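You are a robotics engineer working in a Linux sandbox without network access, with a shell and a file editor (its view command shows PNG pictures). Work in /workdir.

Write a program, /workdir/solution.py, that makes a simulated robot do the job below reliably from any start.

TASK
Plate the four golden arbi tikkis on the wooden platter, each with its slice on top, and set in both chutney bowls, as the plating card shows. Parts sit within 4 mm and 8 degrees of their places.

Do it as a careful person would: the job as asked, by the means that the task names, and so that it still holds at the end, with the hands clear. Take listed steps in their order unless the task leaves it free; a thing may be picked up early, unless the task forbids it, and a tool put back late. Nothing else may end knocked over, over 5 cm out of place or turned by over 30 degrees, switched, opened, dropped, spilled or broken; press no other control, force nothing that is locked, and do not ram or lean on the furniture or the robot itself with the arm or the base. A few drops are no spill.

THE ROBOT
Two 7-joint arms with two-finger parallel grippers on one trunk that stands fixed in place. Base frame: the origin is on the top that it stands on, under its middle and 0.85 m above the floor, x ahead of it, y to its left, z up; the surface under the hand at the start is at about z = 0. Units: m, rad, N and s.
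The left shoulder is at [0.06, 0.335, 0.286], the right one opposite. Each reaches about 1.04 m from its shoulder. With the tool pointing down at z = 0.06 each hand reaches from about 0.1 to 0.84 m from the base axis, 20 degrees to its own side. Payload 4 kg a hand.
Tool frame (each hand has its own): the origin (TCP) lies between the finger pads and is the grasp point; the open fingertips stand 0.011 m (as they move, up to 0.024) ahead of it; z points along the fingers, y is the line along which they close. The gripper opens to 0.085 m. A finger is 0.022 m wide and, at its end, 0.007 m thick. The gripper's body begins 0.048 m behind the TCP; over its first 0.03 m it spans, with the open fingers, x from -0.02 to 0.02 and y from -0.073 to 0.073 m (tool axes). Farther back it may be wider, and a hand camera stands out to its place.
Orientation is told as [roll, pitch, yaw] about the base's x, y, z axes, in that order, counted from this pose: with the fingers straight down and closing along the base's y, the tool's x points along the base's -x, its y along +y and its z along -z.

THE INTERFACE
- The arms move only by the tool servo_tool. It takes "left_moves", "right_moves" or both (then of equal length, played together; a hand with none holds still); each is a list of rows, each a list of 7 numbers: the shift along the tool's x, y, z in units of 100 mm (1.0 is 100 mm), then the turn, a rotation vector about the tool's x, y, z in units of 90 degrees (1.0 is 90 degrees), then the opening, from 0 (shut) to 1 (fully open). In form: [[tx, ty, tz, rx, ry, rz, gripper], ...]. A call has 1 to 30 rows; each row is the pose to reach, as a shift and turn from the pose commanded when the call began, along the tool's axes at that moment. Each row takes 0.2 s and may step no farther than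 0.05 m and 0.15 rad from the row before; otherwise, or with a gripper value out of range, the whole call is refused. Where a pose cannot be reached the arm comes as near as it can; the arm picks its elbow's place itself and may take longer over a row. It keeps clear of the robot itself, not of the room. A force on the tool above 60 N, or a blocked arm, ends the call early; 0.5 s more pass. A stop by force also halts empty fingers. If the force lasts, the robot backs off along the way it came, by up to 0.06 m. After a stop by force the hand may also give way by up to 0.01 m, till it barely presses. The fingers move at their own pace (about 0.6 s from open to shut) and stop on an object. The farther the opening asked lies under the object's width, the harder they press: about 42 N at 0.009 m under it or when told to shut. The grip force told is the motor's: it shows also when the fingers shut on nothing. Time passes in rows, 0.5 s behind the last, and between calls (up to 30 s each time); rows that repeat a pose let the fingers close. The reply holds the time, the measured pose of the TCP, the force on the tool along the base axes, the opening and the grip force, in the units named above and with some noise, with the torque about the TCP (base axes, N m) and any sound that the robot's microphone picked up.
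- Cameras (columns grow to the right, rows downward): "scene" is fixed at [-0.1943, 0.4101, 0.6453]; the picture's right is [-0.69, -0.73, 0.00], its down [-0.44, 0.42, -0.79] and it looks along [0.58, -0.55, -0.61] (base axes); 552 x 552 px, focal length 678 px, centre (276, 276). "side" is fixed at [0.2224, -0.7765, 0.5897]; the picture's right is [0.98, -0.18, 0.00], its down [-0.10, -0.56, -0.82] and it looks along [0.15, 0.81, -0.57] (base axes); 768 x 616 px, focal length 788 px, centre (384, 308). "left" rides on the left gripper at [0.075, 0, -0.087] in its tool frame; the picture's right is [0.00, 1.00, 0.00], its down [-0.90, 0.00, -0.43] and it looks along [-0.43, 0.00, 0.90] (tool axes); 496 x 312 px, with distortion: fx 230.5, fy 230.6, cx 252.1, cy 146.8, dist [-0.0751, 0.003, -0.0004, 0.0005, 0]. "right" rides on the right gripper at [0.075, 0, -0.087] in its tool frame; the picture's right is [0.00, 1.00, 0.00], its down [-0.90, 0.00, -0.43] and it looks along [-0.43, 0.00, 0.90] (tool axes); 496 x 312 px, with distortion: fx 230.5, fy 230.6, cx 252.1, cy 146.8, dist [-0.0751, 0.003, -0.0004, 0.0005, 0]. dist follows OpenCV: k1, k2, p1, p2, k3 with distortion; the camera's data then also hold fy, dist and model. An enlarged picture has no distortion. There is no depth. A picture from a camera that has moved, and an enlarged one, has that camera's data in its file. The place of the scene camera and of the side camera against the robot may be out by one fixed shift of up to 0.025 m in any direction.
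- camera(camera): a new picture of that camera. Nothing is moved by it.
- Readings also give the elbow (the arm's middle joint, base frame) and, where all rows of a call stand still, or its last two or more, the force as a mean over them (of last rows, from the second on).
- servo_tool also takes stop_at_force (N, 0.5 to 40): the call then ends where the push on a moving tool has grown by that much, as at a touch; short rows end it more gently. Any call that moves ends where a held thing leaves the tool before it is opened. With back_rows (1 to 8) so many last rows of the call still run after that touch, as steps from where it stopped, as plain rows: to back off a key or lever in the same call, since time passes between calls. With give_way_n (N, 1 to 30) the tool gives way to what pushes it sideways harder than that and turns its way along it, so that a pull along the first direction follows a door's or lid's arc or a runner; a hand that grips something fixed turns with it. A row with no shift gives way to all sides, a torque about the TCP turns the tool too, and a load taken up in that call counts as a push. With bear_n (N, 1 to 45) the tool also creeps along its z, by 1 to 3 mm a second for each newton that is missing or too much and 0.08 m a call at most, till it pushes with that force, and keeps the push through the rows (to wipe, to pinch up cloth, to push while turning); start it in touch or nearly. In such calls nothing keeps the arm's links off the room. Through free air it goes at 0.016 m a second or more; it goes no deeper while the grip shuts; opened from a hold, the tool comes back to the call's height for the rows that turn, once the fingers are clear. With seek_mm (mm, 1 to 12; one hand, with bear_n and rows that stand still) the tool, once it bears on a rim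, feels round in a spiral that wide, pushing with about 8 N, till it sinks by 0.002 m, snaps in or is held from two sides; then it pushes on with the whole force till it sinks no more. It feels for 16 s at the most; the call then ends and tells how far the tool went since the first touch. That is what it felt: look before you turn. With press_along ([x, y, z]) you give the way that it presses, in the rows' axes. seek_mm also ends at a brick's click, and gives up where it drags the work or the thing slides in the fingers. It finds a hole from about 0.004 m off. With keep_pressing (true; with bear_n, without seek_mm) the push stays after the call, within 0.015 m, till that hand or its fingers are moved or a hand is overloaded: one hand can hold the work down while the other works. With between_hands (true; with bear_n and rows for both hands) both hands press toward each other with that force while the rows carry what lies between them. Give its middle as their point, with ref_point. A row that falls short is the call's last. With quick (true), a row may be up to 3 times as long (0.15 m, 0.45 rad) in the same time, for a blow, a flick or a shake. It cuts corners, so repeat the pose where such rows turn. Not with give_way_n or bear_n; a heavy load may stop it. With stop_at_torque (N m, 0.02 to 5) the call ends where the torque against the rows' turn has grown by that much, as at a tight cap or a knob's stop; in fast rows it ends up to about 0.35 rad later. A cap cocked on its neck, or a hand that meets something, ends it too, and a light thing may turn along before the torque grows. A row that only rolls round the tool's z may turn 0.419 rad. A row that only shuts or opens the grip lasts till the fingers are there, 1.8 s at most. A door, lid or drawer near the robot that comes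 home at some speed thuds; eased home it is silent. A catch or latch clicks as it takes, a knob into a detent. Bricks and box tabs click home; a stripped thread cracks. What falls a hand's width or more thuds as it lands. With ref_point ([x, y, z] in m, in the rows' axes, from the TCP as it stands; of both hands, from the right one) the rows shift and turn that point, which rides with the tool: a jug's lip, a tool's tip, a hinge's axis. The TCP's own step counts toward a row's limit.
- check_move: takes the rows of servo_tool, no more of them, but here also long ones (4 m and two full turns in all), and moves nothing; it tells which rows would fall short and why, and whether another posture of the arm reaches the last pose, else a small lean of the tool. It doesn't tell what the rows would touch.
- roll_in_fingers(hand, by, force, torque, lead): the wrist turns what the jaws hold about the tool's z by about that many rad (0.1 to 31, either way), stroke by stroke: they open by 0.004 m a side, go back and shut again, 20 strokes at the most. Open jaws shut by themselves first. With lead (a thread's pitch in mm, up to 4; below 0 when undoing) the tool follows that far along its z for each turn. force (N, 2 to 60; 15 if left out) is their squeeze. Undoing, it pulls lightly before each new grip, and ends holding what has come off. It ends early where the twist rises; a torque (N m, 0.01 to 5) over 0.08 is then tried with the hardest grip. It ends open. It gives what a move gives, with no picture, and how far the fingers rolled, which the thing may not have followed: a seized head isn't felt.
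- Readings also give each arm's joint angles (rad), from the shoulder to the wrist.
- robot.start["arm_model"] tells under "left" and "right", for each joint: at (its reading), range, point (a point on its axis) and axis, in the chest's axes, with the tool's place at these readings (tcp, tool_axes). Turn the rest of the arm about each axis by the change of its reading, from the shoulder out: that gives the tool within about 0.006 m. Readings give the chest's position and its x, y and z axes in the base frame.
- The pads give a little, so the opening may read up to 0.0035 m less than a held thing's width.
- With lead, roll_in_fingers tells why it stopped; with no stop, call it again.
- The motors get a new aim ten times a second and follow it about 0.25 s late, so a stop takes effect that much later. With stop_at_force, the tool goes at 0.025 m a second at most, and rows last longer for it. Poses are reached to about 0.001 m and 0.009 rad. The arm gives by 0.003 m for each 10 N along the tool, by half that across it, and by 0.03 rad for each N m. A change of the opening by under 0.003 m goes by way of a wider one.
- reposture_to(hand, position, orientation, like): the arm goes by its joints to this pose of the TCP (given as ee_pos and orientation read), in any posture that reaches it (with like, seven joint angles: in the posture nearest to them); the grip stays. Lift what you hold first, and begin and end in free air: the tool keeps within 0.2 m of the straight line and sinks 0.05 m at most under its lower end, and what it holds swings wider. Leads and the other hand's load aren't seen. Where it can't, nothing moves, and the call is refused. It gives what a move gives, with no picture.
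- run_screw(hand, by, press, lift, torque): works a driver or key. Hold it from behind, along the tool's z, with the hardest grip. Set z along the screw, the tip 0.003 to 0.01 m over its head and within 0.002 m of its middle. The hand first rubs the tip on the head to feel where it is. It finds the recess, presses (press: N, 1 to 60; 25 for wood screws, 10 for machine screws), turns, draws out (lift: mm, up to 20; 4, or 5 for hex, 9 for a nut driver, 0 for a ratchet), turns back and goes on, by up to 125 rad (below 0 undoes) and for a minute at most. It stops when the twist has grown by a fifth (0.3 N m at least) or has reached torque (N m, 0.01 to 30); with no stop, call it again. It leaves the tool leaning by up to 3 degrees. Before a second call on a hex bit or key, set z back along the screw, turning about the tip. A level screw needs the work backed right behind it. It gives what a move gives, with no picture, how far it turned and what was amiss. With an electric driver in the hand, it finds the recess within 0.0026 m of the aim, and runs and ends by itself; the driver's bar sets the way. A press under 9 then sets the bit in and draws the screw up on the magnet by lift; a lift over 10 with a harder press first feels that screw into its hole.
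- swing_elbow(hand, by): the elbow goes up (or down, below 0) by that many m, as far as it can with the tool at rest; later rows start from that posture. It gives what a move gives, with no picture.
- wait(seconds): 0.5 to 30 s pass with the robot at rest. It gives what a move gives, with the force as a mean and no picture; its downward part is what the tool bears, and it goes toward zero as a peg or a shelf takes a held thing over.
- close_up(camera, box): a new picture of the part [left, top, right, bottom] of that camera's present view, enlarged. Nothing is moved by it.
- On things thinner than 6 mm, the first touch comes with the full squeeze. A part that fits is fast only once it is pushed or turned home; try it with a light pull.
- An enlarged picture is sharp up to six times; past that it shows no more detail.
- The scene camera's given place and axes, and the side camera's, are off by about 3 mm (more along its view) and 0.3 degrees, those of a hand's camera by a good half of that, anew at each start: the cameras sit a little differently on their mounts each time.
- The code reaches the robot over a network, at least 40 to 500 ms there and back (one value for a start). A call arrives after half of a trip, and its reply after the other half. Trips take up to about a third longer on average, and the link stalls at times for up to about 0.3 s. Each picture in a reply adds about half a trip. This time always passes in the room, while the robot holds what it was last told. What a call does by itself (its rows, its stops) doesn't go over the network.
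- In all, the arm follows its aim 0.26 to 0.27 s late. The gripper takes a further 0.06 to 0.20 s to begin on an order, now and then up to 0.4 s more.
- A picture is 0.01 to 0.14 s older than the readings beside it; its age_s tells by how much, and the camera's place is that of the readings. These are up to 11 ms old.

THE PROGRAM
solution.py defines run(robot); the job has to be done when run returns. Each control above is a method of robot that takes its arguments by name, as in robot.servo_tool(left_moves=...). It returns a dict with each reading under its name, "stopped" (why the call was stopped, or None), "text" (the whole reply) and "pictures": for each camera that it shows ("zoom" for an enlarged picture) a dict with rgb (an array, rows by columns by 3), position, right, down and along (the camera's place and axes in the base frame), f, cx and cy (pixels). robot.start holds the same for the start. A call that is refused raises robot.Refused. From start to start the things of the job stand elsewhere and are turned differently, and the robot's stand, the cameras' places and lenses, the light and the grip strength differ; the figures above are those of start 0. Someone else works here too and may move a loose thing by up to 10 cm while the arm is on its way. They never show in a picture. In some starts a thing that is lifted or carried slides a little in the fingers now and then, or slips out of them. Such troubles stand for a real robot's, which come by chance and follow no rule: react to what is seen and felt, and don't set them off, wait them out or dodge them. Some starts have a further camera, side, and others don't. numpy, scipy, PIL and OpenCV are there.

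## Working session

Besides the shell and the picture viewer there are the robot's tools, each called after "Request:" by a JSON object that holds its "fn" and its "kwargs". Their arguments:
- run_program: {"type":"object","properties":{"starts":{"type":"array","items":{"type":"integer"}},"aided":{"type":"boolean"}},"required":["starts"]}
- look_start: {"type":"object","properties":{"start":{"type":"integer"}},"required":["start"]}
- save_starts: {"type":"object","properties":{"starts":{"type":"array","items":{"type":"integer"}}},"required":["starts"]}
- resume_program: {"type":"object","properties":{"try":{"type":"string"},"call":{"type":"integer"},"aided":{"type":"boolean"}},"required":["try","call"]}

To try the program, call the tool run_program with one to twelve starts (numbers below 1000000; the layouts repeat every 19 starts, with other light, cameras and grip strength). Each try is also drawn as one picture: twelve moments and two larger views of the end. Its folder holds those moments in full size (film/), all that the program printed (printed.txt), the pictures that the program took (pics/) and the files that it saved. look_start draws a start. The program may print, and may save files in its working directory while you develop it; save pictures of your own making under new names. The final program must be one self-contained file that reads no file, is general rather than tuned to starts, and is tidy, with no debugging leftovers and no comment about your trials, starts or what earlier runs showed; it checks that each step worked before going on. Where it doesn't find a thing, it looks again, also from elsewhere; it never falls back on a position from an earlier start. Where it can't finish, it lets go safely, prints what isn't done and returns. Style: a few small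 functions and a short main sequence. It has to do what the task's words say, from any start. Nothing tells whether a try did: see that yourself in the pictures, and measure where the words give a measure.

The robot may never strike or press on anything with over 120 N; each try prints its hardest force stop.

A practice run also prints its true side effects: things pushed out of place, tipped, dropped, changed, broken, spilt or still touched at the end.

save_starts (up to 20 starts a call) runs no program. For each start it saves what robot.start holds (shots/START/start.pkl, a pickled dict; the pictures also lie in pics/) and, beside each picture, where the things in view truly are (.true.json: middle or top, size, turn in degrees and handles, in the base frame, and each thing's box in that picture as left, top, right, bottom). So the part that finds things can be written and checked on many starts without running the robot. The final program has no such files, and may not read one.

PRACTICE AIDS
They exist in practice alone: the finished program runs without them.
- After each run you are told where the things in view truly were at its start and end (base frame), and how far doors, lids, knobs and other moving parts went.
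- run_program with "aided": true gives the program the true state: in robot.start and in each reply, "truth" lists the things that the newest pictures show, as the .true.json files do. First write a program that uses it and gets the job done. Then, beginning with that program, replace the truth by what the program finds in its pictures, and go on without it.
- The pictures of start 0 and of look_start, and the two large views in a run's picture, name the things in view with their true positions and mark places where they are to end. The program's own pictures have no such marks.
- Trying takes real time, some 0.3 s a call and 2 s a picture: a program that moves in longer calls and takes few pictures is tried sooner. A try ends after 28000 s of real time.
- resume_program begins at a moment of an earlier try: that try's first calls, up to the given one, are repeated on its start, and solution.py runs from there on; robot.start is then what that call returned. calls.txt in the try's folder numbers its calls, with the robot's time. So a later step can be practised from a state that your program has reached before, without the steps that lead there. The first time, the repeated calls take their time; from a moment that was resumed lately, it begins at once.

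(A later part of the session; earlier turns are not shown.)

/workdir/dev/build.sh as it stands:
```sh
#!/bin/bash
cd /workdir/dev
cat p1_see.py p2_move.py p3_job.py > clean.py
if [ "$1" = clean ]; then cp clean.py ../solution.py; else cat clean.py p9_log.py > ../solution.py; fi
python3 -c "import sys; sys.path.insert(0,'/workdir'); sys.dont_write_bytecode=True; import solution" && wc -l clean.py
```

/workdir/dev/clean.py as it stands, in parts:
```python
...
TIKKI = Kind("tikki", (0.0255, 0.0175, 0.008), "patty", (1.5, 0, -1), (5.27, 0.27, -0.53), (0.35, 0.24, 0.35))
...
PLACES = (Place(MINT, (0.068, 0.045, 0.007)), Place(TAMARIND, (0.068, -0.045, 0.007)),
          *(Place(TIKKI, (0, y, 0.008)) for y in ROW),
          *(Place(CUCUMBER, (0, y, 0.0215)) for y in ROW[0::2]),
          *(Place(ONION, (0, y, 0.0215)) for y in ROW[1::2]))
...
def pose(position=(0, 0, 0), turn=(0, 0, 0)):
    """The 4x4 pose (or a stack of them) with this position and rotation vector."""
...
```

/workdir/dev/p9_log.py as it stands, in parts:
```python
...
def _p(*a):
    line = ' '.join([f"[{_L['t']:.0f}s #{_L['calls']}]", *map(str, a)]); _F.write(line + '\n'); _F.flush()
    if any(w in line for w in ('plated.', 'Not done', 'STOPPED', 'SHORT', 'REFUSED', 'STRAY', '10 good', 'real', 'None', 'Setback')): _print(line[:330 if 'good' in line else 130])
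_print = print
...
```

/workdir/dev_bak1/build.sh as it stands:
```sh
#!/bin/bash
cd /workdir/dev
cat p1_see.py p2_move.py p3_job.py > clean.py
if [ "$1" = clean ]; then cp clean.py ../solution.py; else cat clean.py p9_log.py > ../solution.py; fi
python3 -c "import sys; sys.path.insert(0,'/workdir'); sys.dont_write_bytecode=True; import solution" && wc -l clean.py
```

Request:
{"fn": "run_program", "kwargs": {"starts": [0,9,17], "aided": true}}

```text
start 0: the program ran to its end; ended at 559 s after 363 calls; force stops 0; side effects: none; picture: runs/017_start0/film.png
truly, at the start (base frame, m): wooden platter middle [0.27, -0.065, 0.019], turned -90.0 degrees; golden tikki middle [0.42, 0.017, 0.022], turned -6.0 degrees; golden tikki middle [0.42, -0.049, 0.022], turned 7.0 degrees; golden tikki middle [0.434, -0.241, 0.022], turned 2.0 degrees; golden tikki middle [0.427, -0.318, 0.014], turned 44.0 degrees; cucumber slice middle [0.206, 0.116, 0.016], turned -117.0 degrees; onion slice middle [0.466, 0.181, 0.013], turned 167.0 degrees; cucumber slice middle [0.286, 0.139, 0.016], turned -170.0 degrees; onion slice middle [0.346, 0.101, 0.016], turned -112.0 degrees; mint chutney bowl middle [0.26, -0.332, 0.015], turned 179.0 degrees; tamarind chutney bowl middle [0.193, -0.241, 0.025], turned 157.0 degrees; curled dried red chilli middle [0.443, -0.364, 0.007], turned -90.0 degrees; small black clay pot middle [0.51, -0.423, 0.042], turned -122.0 degrees; smallest raw taro slice middle [0.536, -0.348, 0.004], turned -90.0 degrees; raw taro slice middle [0.576, -0.342, 0.007], turned -91.0 degrees; plating card middle [0.583, -0.065, 0.133], turned -90.0 degrees
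truly, at the end (base frame, m): wooden platter middle [0.27, -0.065, 0.019], turned -90.0 degrees; golden tikki middle [0.238, -0.036, 0.036], turned 0.0 degrees; golden tikki middle [0.236, 0.023, 0.036], turned 0.0 degrees; golden tikki middle [0.238, -0.154, 0.036], turned 176.0 degrees; golden tikki middle [0.238, -0.095, 0.036], turned -180.0 degrees; cucumber slice middle [0.236, -0.096, 0.05], turned -132.0 degrees; onion slice middle [0.236, -0.154, 0.05], turned 78.0 degrees; cucumber slice middle [0.237, 0.022, 0.05], turned -170.0 degrees; onion slice middle [0.238, -0.036, 0.05], turned -109.0 degrees; mint chutney bowl middle [0.305, -0.02, 0.035], turned -166.0 degrees; tamarind chutney bowl middle [0.306, -0.111, 0.035], turned 172.0 degrees; hob's lower key middle [0.4, 0.525, 0.058], slid to -0.0 (shut 0.0, open 0.002); hob's higher key middle [0.4, 0.475, 0.058], slid to -0.0 (shut 0.0, open 0.002); enamelled steel kadai middle [0.574, 0.575, 0.104], turned -90.0 degrees; small black clay pot middle [0.51, -0.423, 0.043], turned -122.0 degrees; hob's power key middle [0.4, 0.675, 0.058], slid to -0.0 (shut 0.0, open 0.002)
truly, parts that move: hob's higher key slides from 0 (shut) to 2 (open) mm: -0 at the start, -0 to -0 on the way, -0 at the end; hob's lower key slides from 0 (shut) to 2 (open) mm: -0 at the start, -0 to -0 on the way, -0 at the end; hob's power key slides from 0 (shut) to 2 (open) mm: -0 at the start, -0 to -0 on the way, -0 at the end
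[549s #361] inspect 10 good; min[ 0.3 -0.3 -0.5  0.   0.   0. ]0.59 tam[ 0.8 -0.6 -0.1  0.   0.   0. ]0.59 tik[-1.  -1.2 -0.2  0.   0.   0.4]0.75 tik[ 0.4 -0.4  0.1  0.   0.  -1. ]0.74 tik[ 0.9 -0.5  0.2  0.   0.   0.4]0.74 tik[ 0.7 -0.9  0.2  0.   0.  -3.4]0.73 cuc[-0.9 -1.6 -0.6  0.   0.   0. ]0.77 cuc[-1.  -1.1 -0.2  0.   0. 
[559s #363] All parts are plated.
[559s #363] real 858 cpu 95

start 9: the program ran to its end; ended at 804 s after 469 calls; force stops 0; side effects: none; picture: runs/017_start9/film.png
truly, at the start (base frame, m): wooden platter middle [0.22, -0.065, 0.019], turned -90.0 degrees; golden tikki middle [0.37, 0.017, 0.022], turned -6.0 degrees; golden tikki middle [0.37, -0.049, 0.022], turned 7.0 degrees; golden tikki middle [0.37, -0.181, 0.022], turned 3.0 degrees; golden tikki middle [0.37, -0.247, 0.022], turned -8.0 degrees; cucumber slice middle [0.166, 0.096, 0.016], turned -139.0 degrees; onion slice middle [0.395, 0.104, 0.016], turned -116.0 degrees; cucumber slice middle [0.329, 0.092, 0.016], turned 82.0 degrees; onion slice middle [0.347, 0.154, 0.016], turned 18.0 degrees; mint chutney bowl middle [0.27, -0.255, 0.025], turned -90.0 degrees; tamarind chutney bowl middle [0.172, -0.319, 0.021], turned -113.0 degrees; small black clay pot middle [0.46, -0.423, 0.042], turned -122.0 degrees; raw taro slice middle [0.548, -0.411, 0.006], turned -90.0 degrees; round raw taro slice middle [0.523, -0.388, 0.006], turned -90.0 degrees; raw taro slice middle [0.556, -0.372, 0.008], turned -91.0 degrees; narrow raw taro slice middle [0.497, -0.37, 0.004], turned -90.0 degrees
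truly, at the end (base frame, m): wooden platter middle [0.22, -0.065, 0.019], turned -90.0 degrees; golden tikki middle [0.188, -0.154, 0.036], turned 0.0 degrees; golden tikki middle [0.187, -0.094, 0.036], turned 0.0 degrees; golden tikki middle [0.187, 0.024, 0.036], turned -1.0 degrees; golden tikki middle [0.187, -0.035, 0.036], turned 0.0 degrees; cucumber slice middle [0.187, 0.025, 0.05], turned -139.0 degrees; onion slice middle [0.188, -0.036, 0.05], turned -101.0 degrees; cucumber slice middle [0.186, -0.095, 0.05], turned 52.0 degrees; onion slice middle [0.187, -0.155, 0.05], turned -27.0 degrees; mint chutney bowl middle [0.256, -0.021, 0.035], turned -76.0 degrees; tamarind chutney bowl middle [0.256, -0.11, 0.035], turned -85.0 degrees; hob's higher key middle [0.35, 0.475, 0.058], slid to -0.0 (shut 0.0, open 0.002); hob's lower key middle [0.35, 0.525, 0.058], slid to -0.0 (shut 0.0, open 0.002); enamelled steel kadai middle [0.524, 0.575, 0.104], turned -90.0 degrees; small black clay pot middle [0.46, -0.423, 0.042], turned -122.0 degrees; induction hob middle [0.485, 0.575, 0.029], turned -90.0 degrees
truly, parts that move: hob's higher key slides from 0 (shut) to 2 (open) mm: -0 at the start, -0 to -0 on the way, -0 at the end; hob's lower key slides from 0 (shut) to 2 (open) mm: -0 at the start, -0 to -0 on the way, -0 at the end
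[529s #301] inspect 7 good; min[ 0.4 -1.1 -0.2  0.   0.  -0. ]0.62 tam[ 1.  -0.5  0.   0.   0.  -0. ]0.62 tik[-0.4  0.  -0.1  0.   0.  -0.9]0.74 tik[-0.2  0.1  0.1  0.   0.   0.3]0.80 tik[-0.6  0.6  0.2  0.   0.  -0.3]0.76 tik[ 0.7 -0.5  0.2  0.   0.  -0.2]0.80 cuc[-2.1  1.4 -0.2  0.   0.  -0. ]0.77 cuc[-1.1 -0.4 -0.1  0.   0.  
[638s #371] inspect 8 good; min[ 0.6 -1.1 -0.2  0.   0.   0. ]0.71 tam[ 1.2 -0.5 -0.2  0.   0.   0. ]0.70 tik[-0.2  0.1  0.   0.   0.  -1. ]0.71 tik[ 0.1 -0.1  0.4  0.   0.  -0.7]0.71 tik[-0.3  0.6  0.2  0.   0.   0.2]0.73 tik[ 1.  -0.6  0.2  0.   0.   0. ]0.78 cuc[-0.5  1.6 -0.1  0.   0.   0. ]0.77 cuc[-1.1 -0.4 -0.1  0.   0.  
[749s #436] inspect 9 good; min[ 0.3 -1.1 -0.3  0.   0.   0. ]0.61 tam[ 0.9 -0.5 -0.3  0.   0.   0. ]0.62 tik[-0.5 -0.1 -0.1  0.   0.  -0.7]0.73 tik[-0.4 -0.   0.2  0.   0.   0.2]0.73 tik[-0.6  0.6  0.2  0.   0.   0.2]0.75 tik[ 0.6 -0.7  0.   0.   0.  -1.2]0.73 cuc[-0.6  1.5 -0.2  0.   0.   0. ]0.76 cuc[-1.1 -0.4 -0.2  0.   0.  
[793s #467] inspect 10 good; min[ 0.4 -1.1 -0.5  0.   0.  -0. ]0.61 tam[ 1.  -0.5 -0.4  0.   0.  -0. ]0.61 tik[-0.4 -0.  -0.1  0.   0.  -0.2]0.72 tik[-0.4  0.   0.3  0.   0.  -0.3]0.73 tik[-0.6  0.6  0.1  0.   0.  -0.3]0.75 tik[ 0.7 -0.6 -0.1  0.   0.  -0.9]0.74 cuc[-0.6  1.6 -0.3  0.   0.  -0. ]0.76 cuc[-1.  -0.5 -0.3  0.   0. 
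[804s #469] All parts are plated.
[804s #469] real 1116 cpu 122

start 17: the program ran to its end; ended at 641 s after 401 calls; force stops 0; side effects: none; picture: runs/017_start17/film.png
truly, at the start (base frame, m): wooden platter middle [0.231, 0.04, 0.019], turned -92.0 degrees; golden tikki middle [0.343, -0.018, 0.018], turned -79.0 degrees; golden tikki middle [0.42, 0.051, 0.022], turned 7.0 degrees; golden tikki middle [0.42, -0.081, 0.022], turned 3.0 degrees; golden tikki middle [0.401, -0.143, 0.022], turned -114.0 degrees; cucumber slice middle [0.22, 0.22, 0.016], turned -90.0 degrees; onion slice middle [0.35, 0.22, 0.016], turned -90.0 degrees; cucumber slice middle [0.265, 0.205, 0.016], turned 164.0 degrees; onion slice middle [0.394, 0.232, 0.016], turned 174.0 degrees; mint chutney bowl middle [0.245, -0.232, 0.015], turned 73.0 degrees; tamarind chutney bowl middle [0.23, -0.155, 0.025], turned -90.0 degrees; burnt tikki middle [0.42, -0.015, 0.022], turned -2.0 degrees; plating card middle [0.583, 0.035, 0.133], turned -90.0 degrees; curled dried red chilli middle [0.443, -0.264, 0.007], turned -90.0 degrees; draining tray middle [0.42, -0.015, 0.014], turned -90.0 degrees; small black clay pot middle [0.51, -0.323, 0.042], turned -122.0 degrees
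truly, at the end (base frame, m): wooden platter middle [0.231, 0.04, 0.019], turned -92.0 degrees; golden tikki middle [0.198, 0.012, 0.036], turned -1.0 degrees; golden tikki middle [0.201, 0.131, 0.036], turned -2.0 degrees; golden tikki middle [0.194, -0.047, 0.036], turned -3.0 degrees; golden tikki middle [0.201, 0.072, 0.036], turned -2.0 degrees; cucumber slice middle [0.201, 0.131, 0.05], turned -95.0 degrees; onion slice middle [0.2, 0.072, 0.05], turned -76.0 degrees; cucumber slice middle [0.197, 0.013, 0.05], turned 161.0 degrees; onion slice middle [0.195, -0.049, 0.05], turned 128.0 degrees; mint chutney bowl middle [0.267, 0.084, 0.035], turned 102.0 degrees; tamarind chutney bowl middle [0.265, -0.006, 0.035], turned -77.0 degrees; hob's higher key middle [0.4, 0.575, 0.058], slid to -0.0 (shut 0.0, open 0.002); hob's lower key middle [0.4, 0.625, 0.058], slid to -0.0 (shut 0.0, open 0.002); boiled oval cream arbi middle [0.354, -0.624, 0.04]; wooden tikki presser middle [0.28, -0.485, 0.058], turned -90.0 degrees; dry mango powder cup middle [0.356, 0.419, 0.018], turned -90.0 degrees
truly, parts that move: hob's higher key slides from 0 (shut) to 2 (open) mm: -0 at the start, -0 to -0 on the way, -0 at the end; hob's lower key slides from 0 (shut) to 2 (open) mm: -0 at the start, -0 to -0 on the way, -0 at the end
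[493s #306] inspect 7 good; min[-0.6  0.5  0.   0.   0.  -0. ]0.61 tam[ 1.   0.7 -0.2  0.   0.  -0. ]0.62 tik[-0.2  1.3  0.   0.   0.   0.9]0.74 tik[0.6 0.1 0.1 0.  0.  0.8]0.78 tik[ 0.6 -0.1  0.3  0.   0.   0.1]0.76 tik[-1.2  0.1  0.   0.   0.  -1.4]0.80 cuc[ 0.3  2.5 -0.   0.   0.  -0. ]0.77 cuc[-0.5  1.  -0.4  0.   0.  -0. ]0
[631s #400] inspect 10 good; min[-0.6  0.5 -0.4  0.   0.   0. ]0.60 tam[ 1.1  0.5 -0.5  0.   0.   0. ]0.62 tik[-0.3  1.6 -0.1  0.   0.   0.4]0.74 tik[ 1.3  1.2 -0.   0.   0.   0. ]0.72 tik[ 0.6 -0.2  0.2  0.   0.   0. ]0.76 tik[-1.2 -0.  -0.   0.   0.  -1.2]0.74 cuc[-1.1  1.3 -0.3  0.   0.   0. ]0.78 cuc[-0.4  0.9 -0.5  0.   0. 
[641s #401] All parts are plated.
[641s #401] real 901 cpu 104
```

```bash
cd /workdir; ls runs/017_start9; grep -v -e 'pick fit' -e 'plate fit' -e 'grip ' runs/017_start9/log.txt | awk -F'[[s]' '$2>440' | cut -c1-150 | head -60; echo; grep -v -e 'pick fit' -e 'plate fit' -e 'grip ' runs/017_start17/log.txt | awk -F'[[s]' '$2>440 && $2<545' | cut -c1-150
```

```text
calls.txt
film
film.png
log.txt
out.pkl
pics
printed.txt
solution.py
[445s #253]   in hand [ 0.4  1.  -0.   0.   0.   0. ] 0.63 | true cucumber  err [ 0.4  1.4 -1. ] yaw 52.0 tilt 1
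[454s #259]   creep touch [ 0.6 -0.6 -0.4] F [-0.3  0.3  0. ]
[463s #266] inspect 7 good; tam[ 1.1 -0.6 -0.3  0.   0.  -0. ]0.61 
[484s #270] reposture right [ 0.5  0.1 -0.1  1.7  0.   1.3  1.6]
[490s #275] measure cucumber slice [166.  96.  24.] [166.3  95.7  16.5   0.    0.    0. ] | true cucumber  err [ 0.3 -0.3  0.5] yaw -139.0 tilt 0
[504s #283]   creep free [ 0.  -0.7  0.9] F [-0.6 -1.   0.5]
[510s #288]   in hand [ 1.   0.2 -0.  -0.   0.  -0. ] 0.69 | true cucumber  err [ 0.5 -1.1  1.1] yaw -138.0 tilt 1
[519s #294]   creep touch [-0.4 -0.2  1. ] F [ 0.5 -0.3 -0.3]
[529s #301]   locate_platter fit [ 0.6 -1.   1.5  0.   0.   0.1] 0.69
[529s #301] inspect 7 good; min[ 0.4 -1.1 -0.2  0.   0.  -0. ]0.62 tam[ 1.  -0.5  0.   0.   0.  -0. ]0.62 tik[-0.4  0.  -0.1  0.   0.  -0.9]0.74 tik[-
[538s #303] reposture right [ 0.4  0.1 -0.1  1.7  0.   1.3  1.6]
[544s #308] measure cucumber slice [185.1  24.3  55.5] [185.5  24.6  50.1   0.    0.    0. ] | true cucumber  err [ 0.5 -0.4  0.1] yaw -139.0 tilt 0
[557s #316]   creep free [ 0.1  1.1 -0.6] F [-0.3  0.   0. ]
[562s #321]   in hand [ 0.7  0.7  0.  -0.  -0.   0. ] 0.68 | true cucumber  err [ 0.8 -0.8  0.8] yaw -139.0 tilt 0
[571s #327]   creep touch [ 0.5  0.9 -0.9] F [-0.6 -0.1  1.1]
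[582s #334] inspect 8 good; cuc[-0.5  1.7 -0.4  0.   0.  -0. ]0.77 
[591s #336] reposture right [ 0.4  0.1 -0.1  1.7  0.   1.3  1.6]
[591s #337]   check: right hand would fall short: row 1 (row 1: joint 6 at its end (1 is at the shoulder); short by 0.013 m and 0.0
[591s #338]   check: right hand would fall short: row 1 (row 1: joint 6 at its end (1 is at the shoulder); short by 0.013 m and 0.0
[591s #339]   check: right hand would fall short: row 3 (row 3: joint 6 at its end (1 is at the shoulder); short by 0.028 m and 0.0
[591s #340]   check: right hand would fall short: row 3 (row 3: joint 6 at its end (1 is at the shoulder); short by 0.028 m and 0.0
[600s #345] measure onion slice [392. 102.  24.] [395.1 103.6  15.7   0.    0.    0. ] | true onion sli err [ 0.1 -0.4 -0.3] yaw -116.0 tilt 0
[613s #353]   creep free [-0.3  0.4 -0.3] F [-0.5  0.   0.3]
[619s #358]   in hand [ 1.3  0.3 -0.  -0.  -0.  -0. ] 0.72 | true onion sli err [ 0.2 -2.  -0.2] yaw -101.0 tilt 1
[628s #364]   creep touch [ 0.1  0.6 -1.2] F [-0.7  0.   0.8]
[638s #371] inspect 8 good; min[ 0.6 -1.1 -0.2  0.   0.   0. ]0.71 tam[ 1.2 -0.5 -0.2  0.   0.   0. ]0.70 tik[-0.2  0.1  0.   0.   0.  -1. ]0.71 tik[ 
[647s #376] measure onion slice [187.4 -33.5  55.4] [187.4 -33.7  50.    0.    0.    0. ] | true onion sli err [ 0.4 -0.7  0. ] yaw -101.0 tilt 0
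[660s #384]   creep free [ 0.4  0.6 -0.5] F [0.3 0.4 0.2]
[665s #389]   in hand [ 0.  -0.4  0.   0.   0.   0. ] 0.76 | true onion sli err [-0.9 -0.   0.4] yaw -101.0 tilt 0
[674s #395]   creep touch [-0.  -0.7 -0.7] F [-0.6 -1.3  0.8]
[681s #402] inspect 9 good; cuc[-0.5  1.7 -0.3  0.   0.  -0. ]0.77 
[699s #408] measure onion slice [346. 154.  24.] [346.2 154.6  14.8   0.    0.    0. ] | true onion sli err [-0.8  0.6 -1.2] yaw 18.0 tilt 0
[712s #416]   creep free [-0.6 -0.1 -0.4] F [-0.2 -0.3 -0.1]
[720s #421]   in hand [ 0.3  0.9  0.  -0.   0.  -0. ] 0.71 | true onion sli err [-0.1  1.8 -0.6] yaw -27.0 tilt 1
[729s #427]   creep touch [ 0.3 -0.4 -2. ] F [-0.6 -0.8  0.4]
[742s #431] reposture left [ 0.4  0.1 -0.1  1.7  0.   1.3  1.6]
[749s #436]   locate_platter fit [-0.8  0.9 -1.1  0.   0.  -0.1] 0.65
[749s #436] inspect 9 good; min[ 0.3 -1.1 -0.3  0.   0.   0. ]0.61 tam[ 0.9 -0.5 -0.3  0.   0.   0. ]0.62 tik[-0.5 -0.1 -0.1  0.   0.  -0.7]0.73 tik[-
[758s #441] measure onion slice [ 185.6 -156.1   54.3] [ 185.9 -156.2   48.4    0.     0.     0. ] | true onion sli err [-0.1  0.8 -1.6] yaw -27.0 til
[772s #449]   creep free [ 0.8  0.3 -0.6] F [-0.2 -0.7 -0.8]
[776s #454]   in hand [ 0.6  0.9  0.  -0.  -0.   0. ] 0.73 | true onion sli err [ 0.   1.1 -1.3] yaw -27.0 tilt 3
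[786s #460]   creep touch [ 0.1 -0.7 -1.3] F [0.1 0.5 1.2]
[793s #467] inspect 10 good; min[ 0.4 -1.1 -0.5  0.   0.  -0. ]0.61 tam[ 1.  -0.5 -0.4  0.   0.  -0. ]0.61 tik[-0.4 -0.  -0.1  0.   0.  -0.2]0.72 tik[
[804s #469] All parts are plated.
[804s #469] real 1116 cpu 122

[449s #275] inspect 7 good; tik[-0.3  1.5  0.   0.   0.   1. ]0.79 
[458s #280] measure cucumber slice [218. 218.  24.] [220.6 220.3  16.1   0.    0.    0. ] | true cucumber  err [0.6 0.3 0.1] yaw -90.0 tilt 0
[471s #288]   creep free [ 0.2 -0.1  0.1] F [ 0.  -0.1  0.1]
[476s #293]   in hand [ 0.6  0.9  0.   0.  -0.  -0. ] 0.81 | true cucumber  err [ 0.9 -0.2  0.3] yaw -92.0 tilt 1
[484s #299]   creep touch [ 0.9  1.2 -0. ] F [0.5 0.3 0.6]
[493s #306] inspect 7 good; min[-0.6  0.5  0.   0.   0.  -0. ]0.61 tam[ 1.   0.7 -0.2  0.   0.  -0. ]0.62 tik[-0.2  1.3  0.   0.   0.   0.9]0.74 tik[0
[501s #311] measure cucumber slice [202.6 132.4  55.2] [202.6 132.6  49.8   0.    0.    0. ] | true cucumber  err [ 0.6  0.6 -0.2] yaw -92.0 tilt 0
[514s #319]   creep free [-0.7  0.7  0.5] F [-1.9 -0.6  0.7]
[518s #324]   in hand [ 0.5  1.   0.   0.   0.  -0. ] 0.79 | true cucumber  err [1.2 0.  0.1] yaw -94.0 tilt 1
[526s #330]   creep touch [ 0.2 -0.1 -0.6] F [ 0.  -0.3  0.1]
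[533s #337] inspect 8 good; cuc[-1.2  1.2 -0.1  0.   0.  -0. ]0.77 
[544s #342] measure onion slice [348. 220.  24.] [350.9 220.6  16.3   0.    0.    0. ] | true onion sli err [0.9 0.6 0.3] yaw -90.0 tilt 0
```

```bash
cd /workdir; grep -h plan runs/017_*/log.txt | cut -c1-170; grep -h 'plate fit' runs/017_*/log.txt | awk '{printf "%s ",$NF}'; echo; grep -h -c check runs/017_*/log.txt; grep -h reposture runs/017_*/log.txt
```

```text
[55s #31]   plan left grip [ 0.   0.  20.4  0.  -0.   0. ] cost 0.0 total 0.32 place 0.045 pick [75.  0. -0.] put [89.9  0.  -0. ]
[103s #63]   plan left grip [ 0.   0.  20.4  0.  -0.   0. ] cost 0.0 total 0.33 place -0.045 pick [74.7  1.2 -0.7] put [89.9  0.  -0. ]
[148s #94]   plan left grip [ 0.   0.  17.5  0.  -0.   0. ] cost 0.0 total 0.77 place 0.0295 pick [173.3   0.    0. ] put [179.9   0.    0. ]
[222s #142]   plan right grip [ 3.6  0.  21.1  0.  14.9  0. ] cost 0.5 total 1.86 place -0.0295 pick [-135.4   27.7   -6.8] put [ 0.1 -0.  14.9]
[278s #176]   plan right grip [ 0.   0.  17.5  0.  -0.   0. ] cost 0.0 total 0.9 place 0.0885 pick [ 7.7  0.  -0. ] put [ 0.1  0.  -0. ]
[322s #207]   plan right grip [ 3.6  0.  19.6  0.  14.9  0. ] cost 0.17 total 1.1 place -0.0885 pick [-177.1    0.8  -14.9] put [ 0.1 -0.  14.9]
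[376s #240]   plan right grip [ 0.   0.  21.2  0.  -0.   0. ] cost 0.33 total 0.92 place -0.0295 pick [15.  0. -0.] put [ 0.1  0.  -0. ]
[420s #271]   plan right grip [ 0.   0.  21.2  0.  -0.   0. ] cost 0.33 total 0.93 place 0.0885 pick [15.  0. -0.] put [15.1  0.  -0. ]
[460s #302]   plan right grip [ 0.   0.  21.2  0.  -0.   0. ] cost 0.33 total 0.89 place 0.0295 pick [15.  0. -0.] put [15.1  0.  -0. ]
[514s #336]   plan left grip [ -3.8   0.   23.2   0.  -14.9   0. ] cost 0.5 total 1.09 place -0.0885 pick [ 85.8 -24.6  -1.2] put [  0.1   0.  -14.9]
[77s #36]   plan left grip [ 0.   0.  20.4  0.  -0.   0. ] cost 0.0 total 0.34 place 0.045 pick [75.  0. -0.] put [102.9   0.    0. ]
[133s #70]   plan left grip [ 0.   0.  20.4  0.  -0.   0. ] cost 0.0 total 0.32 place -0.045 pick [45.  0. -0.] put [57.9  0.  -0. ]
[215s #124]   plan right grip [ 0.   0.  20.5  0.  -0.   0. ] cost 0.66 total 1.4 place 0.0295 pick [-114.3   -0.     0. ] put [-2.3 -0.  -0. ]
[275s #157]   plan right grip [ -3.6   0.   22.6   0.  -14.9   0. ] cost 0.83 total 1.51 place -0.0295 pick [-79.  -14.6  -2.8] put [ -2.3  -0.6 -14.9]
[321s #188]   plan right grip [ 0.   0.  17.5  0.  -0.   0. ] cost 0.0 total 0.67 place -0.0885 pick [ 3.4  0.  -0. ] put [-2.3 -0.  -0. ]
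[368s #219]   plan right grip [ 0.   0.  17.5  0.  -0.   0. ] cost 0.0 total 0.7 place 0.0885 pick [ 7.3  0.  -0. ] put [-2.3 -0.  -0. ]
[414s #250]   plan right grip [ 0.   0.  21.2  0.  -0.   0. ] cost 0.33 total 0.84 place -0.0295 pick [-60.  -0.  -0.] put [-62.3  -0.   -0. ]
[458s #281]   plan right grip [ 0.   0.  21.2  0.  -0.   0. ] cost 0.33 total 0.9 place 0.0885 pick [-45.  -0.  -0.] put [-47.3  -0.   -0. ]
[501s #312]   plan right grip [ 0.   0.  21.2  0.  -0.   0. ] cost 0.33 total 0.75 place 0.0885 pick [ 0.  0. -0.] put [-2.3 -0.  -0. ]
[544s #343]   plan right grip [ 0.   0.  21.2  0.  -0.   0. ] cost 0.33 total 0.86 place 0.0295 pick [-120.   -0.    0.] put [-107.3   -0.     0. ]
[595s #375]   plan left grip [ 0.   0.  21.2  0.  -0.   0. ] cost 0.33 total 1.03 place -0.0885 pick [75.  0. -0.] put [27.7  0.  -0. ]
[71s #35]   plan left grip [ 0.   0.  20.4  0.  -0.   0. ] cost 0.0 total 0.31 place 0.045 pick [240.  -0.   0.] put [254.9  -0.    0. ]
[125s #67]   plan left grip [ 5.7  0.  23.2  0.  29.8  0. ] cost 0.68 total 1.01 place -0.045 pick [52.1 -3.8 19.3] put [ 74.9 -28.8   7.8]
[211s #116]   plan right grip [ 0.   0.  17.5  0.  -0.   0. ] cost 0.0 total 0.66 place 0.0295 pick [-188.1    0.     0. ] put [-180.   -0.    0.]
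[260s #147]   plan right grip [ 0.   0.  17.5  0.  -0.   0. ] cost 0.0 total 0.61 place 0.0885 pick [-177.2   -0.     0. ] put [-180.   -0.    0.]
[309s #178]   plan right grip [ 0.   0.  17.5  0.  -0.   0. ] cost 0.0 total 0.81 place -0.0295 pick [-173.2   -0.     0. ] put [-180.   -0.    0.]
[366s #210]   plan left grip [ 0.   0.  17.5  0.  -0.   0. ] cost 0.0 total 0.92 place -0.0885 pick [-5.9 -0.  -0. ] put [ 0.  0. -0.]
[424s #241]   plan left grip [ 0.   0.  21.2  0.  -0.   0. ] cost 0.33 total 0.97 place -0.0295 pick [60.  0. -0.] put [29.9  0.  -0. ]
[490s #276]   plan right grip [ 0.   0.  21.2  0.  -0.   0. ] cost 0.33 total 0.88 place 0.0885 pick [-75.  -0.  -0.] put [-75.1  -0.   -0. ]
[544s #309]   plan right grip [ 0.   0.  21.2  0.  -0.   0. ] cost 0.33 total 0.75 place 0.0885 pick [-75.  -0.  -0.] put [-75.  -0.  -0.]
[600s #346]   plan right grip [ 0.   0.  21.2  0.  -0.   0. ] cost 0.33 total 0.89 place 0.0295 pick [-135.   -0.    0.] put [-120.   -0.    0.]
[647s #377]   plan right grip [ 0.   0.  21.2  0.  -0.   0. ] cost 0.33 total 0.85 place 0.0295 pick [-180.    0.    0.] put [-180.   -0.    0.]
[699s #409]   plan left grip [ 0.   0.  21.2  0.  -0.   0. ] cost 0.33 total 1.04 place -0.0885 pick [75.  0. -0.] put [30.  0. -0.]
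[758s #442]   plan left grip [ 0.   0.  21.2  0.  -0.   0. ] cost 0.33 total 0.89 place -0.0885 pick [ 0.  0. -0.] put [-0.1 -0.  -0. ]
0.19 0.34 0.48 0.42 0.4 0.29 0.51 0.38 0.49 0.38 0.19 0.28 0.49 0.59 0.37 0.33 0.2 0.27 0.32 0.35 0.3 0.3 0.28 0.48 0.33 0.46 0.33 0.35 0.25 0.25 0.35 0.44 0.29 0.34 
0
4
6
[273s #170] reposture right [ 0.4  0.1 -0.1  1.7  0.   1.3  1.6]
[508s #330] reposture left [ 0.5  0.1 -0.   1.7  0.   1.3  1.6]
[14s #3] reposture left [ 0.5  0.1 -0.1  1.7  0.   1.3  1.6]
[71s #30] reposture left [ 0.5  0.1 -0.1  1.7  0.   1.3  1.6]
[127s #64] reposture left [ 0.5  0.1 -0.   1.7 -0.   1.3  1.6]
[270s #151] reposture right [ 0.4  0.1 -0.1  1.7  0.   1.3  1.6]
[484s #270] reposture right [ 0.5  0.1 -0.1  1.7  0.   1.3  1.6]
[538s #303] reposture right [ 0.4  0.1 -0.1  1.7  0.   1.3  1.6]
[591s #336] reposture right [ 0.4  0.1 -0.1  1.7  0.   1.3  1.6]
[742s #431] reposture left [ 0.4  0.1 -0.1  1.7  0.   1.3  1.6]
```

```bash
cd /workdir/dev; cat >> p9_log.py <<'E'
        T = {}
        for n, q in _L['pics'][-2:]:
            for t in q.get('truth') or []: T[t['name'], tuple(np.round(t['centre'], 2))] = t
        P = [t for t in T.values() if t['name'] == 'wooden platter']
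        if P:
            leaf = pose([*P[0]['centre'][:2], 0.028], [0, 0, np.radians(P[0]['yaw'] + 90)]) @ pose([-0.0333, 0, 0]); out = []
            for pl in PLACES:
                c = [t for t in T.values() if pl.kind.name[:4] in t['name'] and 'burnt' not in t['name']]
                if not c: out.append(pl.kind.name[:3] + ' ?'); continue
                w = (leaf @ pose(pl.at))[:3, 3]; t = min(c, key=lambda t: norm(t['centre'] - w))
                out.append(f"{pl.kind.name[:3]} {norm(t['centre'] - w) * 1000:.1f}" + (f"/y{(t['yaw'] - P[0]['yaw']) % 180 - 90:.0f}" if pl.kind is TIKKI else '') + (f"/t{t['tilt']}" if t.get('tilt', 0) > 1 else ''))
            _print('TRUE', ' '.join(out))
E
sed -i "s/line\[:330 if 'good' in line else 130\]/line[:40 if 'good' in line else 130]/" p9_log.py; ./build.sh
```

```text
815 clean.py
```

Request:
{"fn": "run_program", "kwargs": {"starts": [37,21,23,26,29,33], "aided": true}}

```text
start 37: the program ran to its end; ended at 679 s after 391 calls; force stops 0; side effects: none; picture: runs/018_start37/film.png
truly, at the start (base frame, m): wooden platter middle [0.27, 0.085, 0.019], turned -90.0 degrees; golden tikki middle [0.42, 0.167, 0.022], turned -6.0 degrees; golden tikki middle [0.462, 0.344, 0.013], turned -127.0 degrees; golden tikki middle [0.4, -0.03, 0.022], turned 101.0 degrees; golden tikki middle [0.423, -0.161, 0.015], turned 175.0 degrees; cucumber slice middle [0.197, 0.256, 0.016], turned -36.0 degrees; onion slice middle [0.341, 0.28, 0.016], turned 17.0 degrees; cucumber slice middle [0.285, 0.27, 0.016], turned -90.0 degrees; onion slice middle [0.389, 0.262, 0.016], turned 24.0 degrees; mint chutney bowl middle [0.32, -0.105, 0.025], turned -90.0 degrees; tamarind chutney bowl middle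 [0.243, -0.151, 0.025], turned 17.0 degrees; burnt tikki middle [0.42, 0.035, 0.022], turned -2.0 degrees; draining tray middle [0.42, 0.035, 0.014], turned -90.0 degrees; plating card middle [0.583, 0.085, 0.133], turned -90.0 degrees; slate board middle [0.33, 0.085, 0.005], turned -90.0 degrees; coriander powder cup middle [0.357, 0.396, 0.018], turned -90.0 degrees
truly, at the end (base frame, m): wooden platter middle [0.27, 0.085, 0.019], turned -90.0 degrees; golden tikki middle [0.237, 0.056, 0.036], turned 1.0 degrees; golden tikki middle [0.236, 0.173, 0.036], turned -179.0 degrees; golden tikki middle [0.236, 0.115, 0.036], turned 180.0 degrees; golden tikki middle [0.237, -0.004, 0.036], turned -179.0 degrees; cucumber slice middle [0.237, 0.057, 0.05], turned -51.0 degrees; onion slice middle [0.238, -0.003, 0.05], turned -29.0 degrees; cucumber slice middle [0.237, 0.173, 0.05], turned -90.0 degrees; onion slice middle [0.237, 0.114, 0.05], turned -7.0 degrees; mint chutney bowl middle [0.305, 0.13, 0.035], turned -70.0 degrees; tamarind chutney bowl middle [0.304, 0.04, 0.035], turned 32.0 degrees; hob's higher key middle [0.4, 0.625, 0.058], slid to -0.0 (shut 0.0, open 0.002); boiled oval cream arbi middle [0.354, -0.574, 0.04]; boiled round knobbed arbi middle [0.326, -0.616, 0.054]; boiled long tapered arbi middle [0.347, -0.599, 0.035]; dry mango powder cup middle [0.356, 0.47, 0.018], turned -90.0 degrees
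truly, parts that move: hob's higher key slides from 0 (shut) to 2 (open) mm: -0 at the start, -0 to -0 on the way, -0 at the end
[23s #8] SHORT survey left [399.5  30.1 260.6   2.    0.   -5. ] [ 400. -150.  260.    0.    0.   -0.] [ 3.1 -0.9  1.6  1.6  0.9  
[25s #10] SHORT survey left [400.3  29.2 261.4   2.   -2.   -5. ] [ 300. -150.  260.    0.    0.  440.] [ 3.1 -0.9  1.6  1.6  0.9 
[670s #390] inspect 10 good; min[ 0.2  0
[679s #391] All parts are plated.
[679s #391] real 857 cpu 92
TRUE min 0.3 tam 0.7 tik 0.9/y1 tik 0.9/y0 tik 0.6/y1 tik 0.6/y1 cuc 0.8 cuc 1.6 oni 0.8 oni 1.5

start 21: the program ran to its end; ended at 660 s after 405 calls; force stops 0; side effects: none; picture: runs/018_start21/film.png
truly, at the start (base frame, m): wooden platter middle [0.22, 0.085, 0.019], turned -90.0 degrees; golden tikki middle [0.377, -0.094, 0.022], turned 37.0 degrees; golden tikki middle [0.37, 0.101, 0.022], turned 7.0 degrees; golden tikki middle [0.37, -0.031, 0.022], turned 3.0 degrees; golden tikki middle [0.368, -0.189, 0.008], turned -100.0 degrees; cucumber slice middle [0.141, 0.27, 0.016], turned 28.0 degrees; onion slice middle [0.304, 0.296, 0.016], turned -166.0 degrees; cucumber slice middle [0.215, 0.253, 0.016], turned -14.0 degrees; onion slice middle [0.4, 0.256, 0.016], turned 71.0 degrees; mint chutney bowl middle [0.27, -0.105, 0.025], turned -90.0 degrees; tamarind chutney bowl middle [0.142, -0.084, 0.025], turned -173.0 degrees; coriander powder cup middle [0.307, 0.396, 0.018], turned -90.0 degrees; dry mango powder cup middle [0.306, 0.469, 0.018], turned -90.0 degrees; plating card middle [0.533, 0.085, 0.133], turned -90.0 degrees; burnt tikki middle [0.37, 0.035, 0.022], turned -2.0 degrees; round steel masala box middle [0.261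, 0.443, 0.017], turned -90.0 degrees
truly, at the end (base frame, m): wooden platter middle [0.22, 0.085, 0.019], turned -90.0 degrees; golden tikki middle [0.187, -0.003, 0.036], turned 0.0 degrees; golden tikki middle [0.187, 0.055, 0.036], turned -1.0 degrees; golden tikki middle [0.187, 0.115, 0.036], turned -1.0 degrees; golden tikki middle [0.189, 0.173, 0.036], turned 1.0 degrees; cucumber slice middle [0.189, 0.172, 0.05], turned 13.0 degrees; onion slice middle [0.187, 0.115, 0.05], turned -167.0 degrees; cucumber slice middle [0.187, 0.055, 0.05], turned -14.0 degrees; onion slice middle [0.187, -0.002, 0.05], turned 3.0 degrees; mint chutney bowl middle [0.256, 0.13, 0.035], turned -68.0 degrees; tamarind chutney bowl middle [0.255, 0.039, 0.035], turned -143.0 degrees; hob's higher key middle [0.35, 0.625, 0.058], slid to -0.0 (shut 0.0, open 0.002); boiled oval cream arbi middle [0.304, -0.574, 0.04]; boiled round knobbed arbi middle [0.275, -0.616, 0.054]; boiled long tapered arbi middle [0.297, -0.599, 0.035]; hob's lower key middle [0.35, 0.675, 0.058], slid to -0.0 (shut 0.0, open 0.002)
truly, parts that move: hob's higher key slides from 0 (shut) to 2 (open) mm: -0 at the start, -0 to -0 on the way, -0 at the end; hob's lower key slides from 0 (shut) to 2 (open) mm: -0 at the start, -0 to -0 on the way, -0 at the end
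[85s #45] STOPPED stopped in row 8 (left hand): the held thing left the tool; the commanded pose is now the measured one
[85s #45] SHORT plate left [260.1  36.3  99.6 154.   -4.6   3.3] [253.6 129.3 100.  261.4   1.6   5.6] [ 1.3  0.4  0.4  2.1 -0.3  
[85s #46] Setback: the mint bowl left the fingers.
[650s #404] inspect 10 good; min[ 0.7 -0
[660s #405] All parts are plated.
[660s #405] real 902 cpu 109
TRUE min 1.3 tam 1.0 tik 2.4/y1 tik 0.6/y-1 tik 0.6/y-1 tik 0.6/y0 cuc 2.8 cuc 0.8 oni 0.8 oni 1.6

start 23: the program ran to its end; ended at 504 s after 342 calls; force stops 0; side effects: none; picture: runs/018_start23/film.png
truly, at the start (base frame, m): wooden platter middle [0.194, -0.08, 0.019], turned 89.0 degrees; golden tikki middle [0.355, -0.124, 0.018], turned -103.0 degrees; golden tikki middle [0.42, -0.049, 0.022], turned 7.0 degrees; golden tikki middle [0.42, -0.181, 0.022], turned 3.0 degrees; golden tikki middle [0.42, -0.247, 0.022], turned -8.0 degrees; cucumber slice middle [0.311, 0.014, 0.016], turned 75.0 degrees; onion slice middle [0.35, 0.12, 0.016], turned -90.0 degrees; cucumber slice middle [0.267, 0.102, 0.016], turned -179.0 degrees; onion slice middle [0.282, 0.149, 0.016], turned 134.0 degrees; mint chutney bowl middle [0.32, -0.255, 0.025], turned -90.0 degrees; tamarind chutney bowl middle [0.222, -0.298, 0.025], turned 30.0 degrees; small black clay pot middle [0.51, -0.423, 0.042], turned -122.0 degrees; curled dried red chilli middle [0.443, -0.364, 0.007], turned -90.0 degrees; smallest raw taro slice middle [0.536, -0.349, 0.004], turned -90.0 degrees; raw taro slice middle [0.576, -0.342, 0.007], turned -91.0 degrees; narrow raw taro slice middle [0.547, -0.37, 0.004], turned -90.0 degrees
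truly, at the end (base frame, m): wooden platter middle [0.194, -0.08, 0.019], turned 89.0 degrees; golden tikki middle [0.228, 0.009, 0.036], turned -1.0 degrees; golden tikki middle [0.226, -0.11, 0.036], turned -1.0 degrees; golden tikki middle [0.228, -0.052, 0.036], turned -1.0 degrees; golden tikki middle [0.226, -0.17, 0.036], turned 2.0 degrees; cucumber slice middle [0.225, -0.17, 0.05], turned 60.0 degrees; onion slice middle [0.229, 0.007, 0.05], turned -121.0 degrees; cucumber slice middle [0.228, -0.053, 0.05], turned 166.0 degrees; onion slice middle [0.225, -0.111, 0.05], turned 103.0 degrees; mint chutney bowl middle [0.158, -0.124, 0.035], turned -106.0 degrees; tamarind chutney bowl middle [0.16, -0.034, 0.035], turned 29.0 degrees; small black clay pot middle [0.51, -0.423, 0.042], turned -122.0 degrees; wooden tikki presser middle [0.28, -0.585, 0.058], turned -90.0 degrees; induction hob middle [0.535, 0.575, 0.029], turned -90.0 degrees; steel spice spoon middle [0.495, -0.598, 0.006], turned -87.0 degrees; long dried red chilli middle [0.339, -0.365, 0.005], turned -90.0 degrees
[494s #341] inspect 10 good; min[-0.2 -0
[504s #342] All parts are plated.
[504s #342] real 688 cpu 89
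TRUE min 0.6 tam 0.4 tik 1.0/y3 tik 0.8/y0 tik 0.9/y0 tik 1.4/y0 cuc 1.3 cuc 2.0 oni 2.1 oni 1.0

start 26: the program ran to its end; ended at 691 s after 390 calls; force stops 0; side effects: none; picture: runs/018_start26/film.png
truly, at the start (base frame, m): wooden platter middle [0.212, -0.08, 0.019], turned -84.0 degrees; golden tikki middle [0.321, 0.106, 0.018], turned 5.0 degrees; golden tikki middle [0.346, 0.042, 0.018], turned 174.0 degrees; golden tikki middle [0.333, -0.053, 0.018], turned 104.0 degrees; golden tikki middle [0.42, -0.247, 0.022], turned -8.0 degrees; cucumber slice middle [0.238, 0.141, 0.016], turned 140.0 degrees; onion slice middle [0.457, 0.112, 0.016], turned -89.0 degrees; cucumber slice middle [0.347, -0.134, 0.016], turned 170.0 degrees; onion slice middle [0.478, 0.231, 0.006], turned -109.0 degrees; mint chutney bowl middle [0.32, -0.255, 0.025], turned -90.0 degrees; tamarind chutney bowl middle [0.197, -0.262, 0.025], turned -114.0 degrees; plating card middle [0.583, -0.065, 0.133], turned -90.0 degrees; curled dried red chilli middle [0.443, -0.364, 0.007], turned -90.0 degrees; burnt tikki middle [0.42, -0.115, 0.022], turned -2.0 degrees; small black clay pot middle [0.51, -0.423, 0.042], turned -122.0 degrees; smallest raw taro slice middle [0.536, -0.349, 0.004], turned -90.0 degrees
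truly, at the end (base frame, m): wooden platter middle [0.212, -0.08, 0.019], turned -84.0 degrees; golden tikki middle [0.175, -0.054, 0.036], turned 5.0 degrees; golden tikki middle [0.181, -0.113, 0.036], turned -175.0 degrees; golden tikki middle [0.188, -0.171, 0.036], turned 6.0 degrees; golden tikki middle [0.172, 0.006, 0.036], turned 5.0 degrees; cucumber slice middle [0.172, 0.006, 0.05], turned 145.0 degrees; onion slice middle [0.175, -0.054, 0.05], turned -127.0 degrees; cucumber slice middle [0.181, -0.115, 0.05], turned 161.0 degrees; onion slice middle [0.187, -0.172, 0.05], turned -180.0 degrees; mint chutney bowl middle [0.243, -0.032, 0.035], turned -85.0 degrees; tamarind chutney bowl middle [0.251, -0.123, 0.035], turned -108.0 degrees; hob's higher key middle [0.4, 0.475, 0.058], slid to -0.0 (shut 0.0, open 0.002); hob's lower key middle [0.4, 0.525, 0.058], slid to -0.0 (shut 0.0, open 0.002); enamelled steel kadai middle [0.574, 0.575, 0.104], turned -90.0 degrees; small black clay pot middle [0.51, -0.423, 0.042], turned -122.0 degrees; hob's power key middle [0.4, 0.675, 0.058], slid to -0.0 (shut 0.0, open 0.002)
truly, parts that move: hob's higher key slides from 0 (shut) to 2 (open) mm: -0 at the start, -0 to -0 on the way, -0 at the end; hob's lower key slides from 0 (shut) to 2 (open) mm: -0 at the start, -0 to -0 on the way, -0 at the end; hob's power key slides from 0 (shut) to 2 (open) mm: -0 at the start, -0 to -0 on the way, -0 at the end
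[310s #185] measure tikki [260.  38.  24.] None
[319s #190] measure tikki [368. 318.  24.] None
[329s #195] measure tikki [ 234. -186.   24.] None
[338s #200] measure tikki [232.  36.  24.] None
[679s #388] inspect 10 good; min[-0.  -0
[691s #390] All parts are plated.
[691s #390] real 880 cpu 110
TRUE min 1.3 tam 1.9 tik 2.8/y-1 tik 0.8/y-1 tik 1.0/y-1 tik 0.5/y0 cuc 2.8 cuc 2.4 oni 1.0 oni 1.3

start 29: the program ran to its end; ended at 669 s after 422 calls; force stops 0; side effects: none; picture: runs/018_start29/film.png
truly, at the start (base frame, m): wooden platter middle [0.27, -0.065, 0.019], turned -90.0 degrees; golden tikki middle [0.42, 0.017, 0.022], turned -6.0 degrees; golden tikki middle [0.345, 0.133, 0.018], turned -13.0 degrees; golden tikki middle [0.42, -0.181, 0.022], turned 3.0 degrees; golden tikki middle [0.42, -0.247, 0.022], turned -8.0 degrees; cucumber slice middle [0.22, 0.12, 0.016], turned -90.0 degrees; onion slice middle [0.489, 0.179, 0.011], turned 112.0 degrees; cucumber slice middle [0.284, 0.101, 0.016], turned -76.0 degrees; onion slice middle [0.431, 0.121, 0.016], turned -107.0 degrees; mint chutney bowl middle [0.317, -0.277, 0.025], turned -73.0 degrees; tamarind chutney bowl middle [0.192, -0.262, 0.025], turned 37.0 degrees; plating card middle [0.583, -0.065, 0.133], turned -90.0 degrees; small black clay pot middle [0.51, -0.423, 0.042], turned -122.0 degrees; coriander powder cup middle [0.357, 0.246, 0.018], turned -90.0 degrees; curled dried red chilli middle [0.443, -0.364, 0.007], turned -90.0 degrees; smallest raw taro slice middle [0.536, -0.349, 0.004], turned -90.0 degrees
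truly, at the end (base frame, m): wooden platter middle [0.27, -0.065, 0.019], turned -90.0 degrees; golden tikki middle [0.237, -0.095, 0.036], turned 0.0 degrees; golden tikki middle [0.238, -0.036, 0.036], turned 0.0 degrees; golden tikki middle [0.238, 0.023, 0.036], turned 0.0 degrees; golden tikki middle [0.238, -0.152, 0.036], turned -178.0 degrees; cucumber slice middle [0.238, -0.095, 0.05], turned -104.0 degrees; onion slice middle [0.238, -0.154, 0.05], turned 46.0 degrees; cucumber slice middle [0.237, 0.023, 0.05], turned -75.0 degrees; onion slice middle [0.237, -0.035, 0.05], turned -93.0 degrees; mint chutney bowl middle [0.304, -0.021, 0.035], turned -29.0 degrees; tamarind chutney bowl middle [0.305, -0.111, 0.035], turned 53.0 degrees; hob's higher key middle [0.4, 0.475, 0.058], slid to -0.0 (shut 0.0, open 0.002); small black clay pot middle [0.51, -0.423, 0.042], turned -122.0 degrees; wooden tikki presser middle [0.28, -0.585, 0.058], turned -90.0 degrees; induction hob middle [0.535, 0.575, 0.029], turned -90.0 degrees; steel spice spoon middle [0.484, -0.608, 0.006], turned -87.0 degrees
truly, parts that move: hob's higher key slides from 0 (shut) to 2 (open) mm: -0 at the start, -0 to -0 on the way, -0 at the end
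[358s #225] measure tikki [346. 316.  24.] None
[367s #230] measure tikki [ 280. -178.   24.] None
[467s #295] inspect 6 good; min[-0.4 -1.
[658s #421] inspect 10 good; min[-0.5 -1
[669s #422] All parts are plated.
[669s #422] real 865 cpu 105
TRUE min 1.2 tam 1.0 tik 1.4/y0 tik 1.4/y0 tik 0.6/y0 tik 2.0/y2 cuc 0.8 cuc 1.5 oni 0.8 oni 1.5

start 33: the program ran to its end; ended at 605 s after 398 calls; force stops 0; side effects: none; picture: runs/018_start33/film.png
truly, at the start (base frame, m): wooden platter middle [0.27, 0.035, 0.019], turned -90.0 degrees; golden tikki middle [0.42, 0.117, 0.022], turned -6.0 degrees; golden tikki middle [0.42, 0.051, 0.022], turned 7.0 degrees; golden tikki middle [0.42, -0.081, 0.022], turned 3.0 degrees; golden tikki middle [0.42, -0.147, 0.022], turned -8.0 degrees; cucumber slice middle [0.245, 0.236, 0.016], turned 126.0 degrees; onion slice middle [0.333, 0.251, 0.016], turned -64.0 degrees; cucumber slice middle [0.301, 0.198, 0.016], turned 134.0 degrees; onion slice middle [0.415, 0.22, 0.016], turned -90.0 degrees; mint chutney bowl middle [0.32, -0.155, 0.025], turned -90.0 degrees; tamarind chutney bowl middle [0.237, -0.214, 0.023], turned 37.0 degrees; coriander powder cup middle [0.357, 0.346, 0.018], turned -90.0 degrees; burnt tikki middle [0.42, -0.015, 0.022], turned -2.0 degrees; curled dried red chilli middle [0.443, -0.264, 0.007], turned -90.0 degrees; draining tray middle [0.42, -0.015, 0.014], turned -90.0 degrees; plating card middle [0.583, 0.035, 0.133], turned -90.0 degrees
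truly, at the end (base frame, m): wooden platter middle [0.27, 0.035, 0.019], turned -90.0 degrees; golden tikki middle [0.237, 0.123, 0.036], turned 1.0 degrees; golden tikki middle [0.236, -0.054, 0.036], turned 0.0 degrees; golden tikki middle [0.237, 0.005, 0.036], turned 0.0 degrees; golden tikki middle [0.237, 0.064, 0.036], turned 0.0 degrees; cucumber slice middle [0.236, 0.006, 0.05], turned 111.0 degrees; onion slice middle [0.238, 0.064, 0.05], turned -64.0 degrees; cucumber slice middle [0.237, 0.123, 0.05], turned 133.0 degrees; onion slice middle [0.236, -0.055, 0.05], turned -135.0 degrees; mint chutney bowl middle [0.305, 0.079, 0.035], turned -75.0 degrees; tamarind chutney bowl middle [0.306, -0.01, 0.035], turned 66.0 degrees; hob's higher key middle [0.4, 0.575, 0.058], slid to -0.0 (shut 0.0, open 0.002); hob's lower key middle [0.4, 0.625, 0.058], slid to -0.0 (shut 0.0, open 0.002); boiled oval cream arbi middle [0.354, -0.624, 0.04]; wooden tikki presser middle [0.28, -0.485, 0.058], turned -90.0 degrees; dry mango powder cup middle [0.356, 0.419, 0.018], turned -90.0 degrees
truly, parts that move: hob's higher key slides from 0 (shut) to 2 (open) mm: -0 at the start, -0 to -0 on the way, -0 at the end; hob's lower key slides from 0 (shut) to 2 (open) mm: -0 at the start, -0 to -0 on the way, -0 at the end
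[551s #366] inspect 9 good; min[ 0.1 -1.
[594s #397] inspect 10 good; min[ 0.3 -1
[605s #398] All parts are plated.
[605s #398] real 822 cpu 105
TRUE min 1.0 tam 1.3 tik 0.6/y1 tik 0.6/y0 tik 0.6/y0 tik 0.9/y0 cuc 0.8 cuc 1.0 oni 1.5 oni 1.7
```

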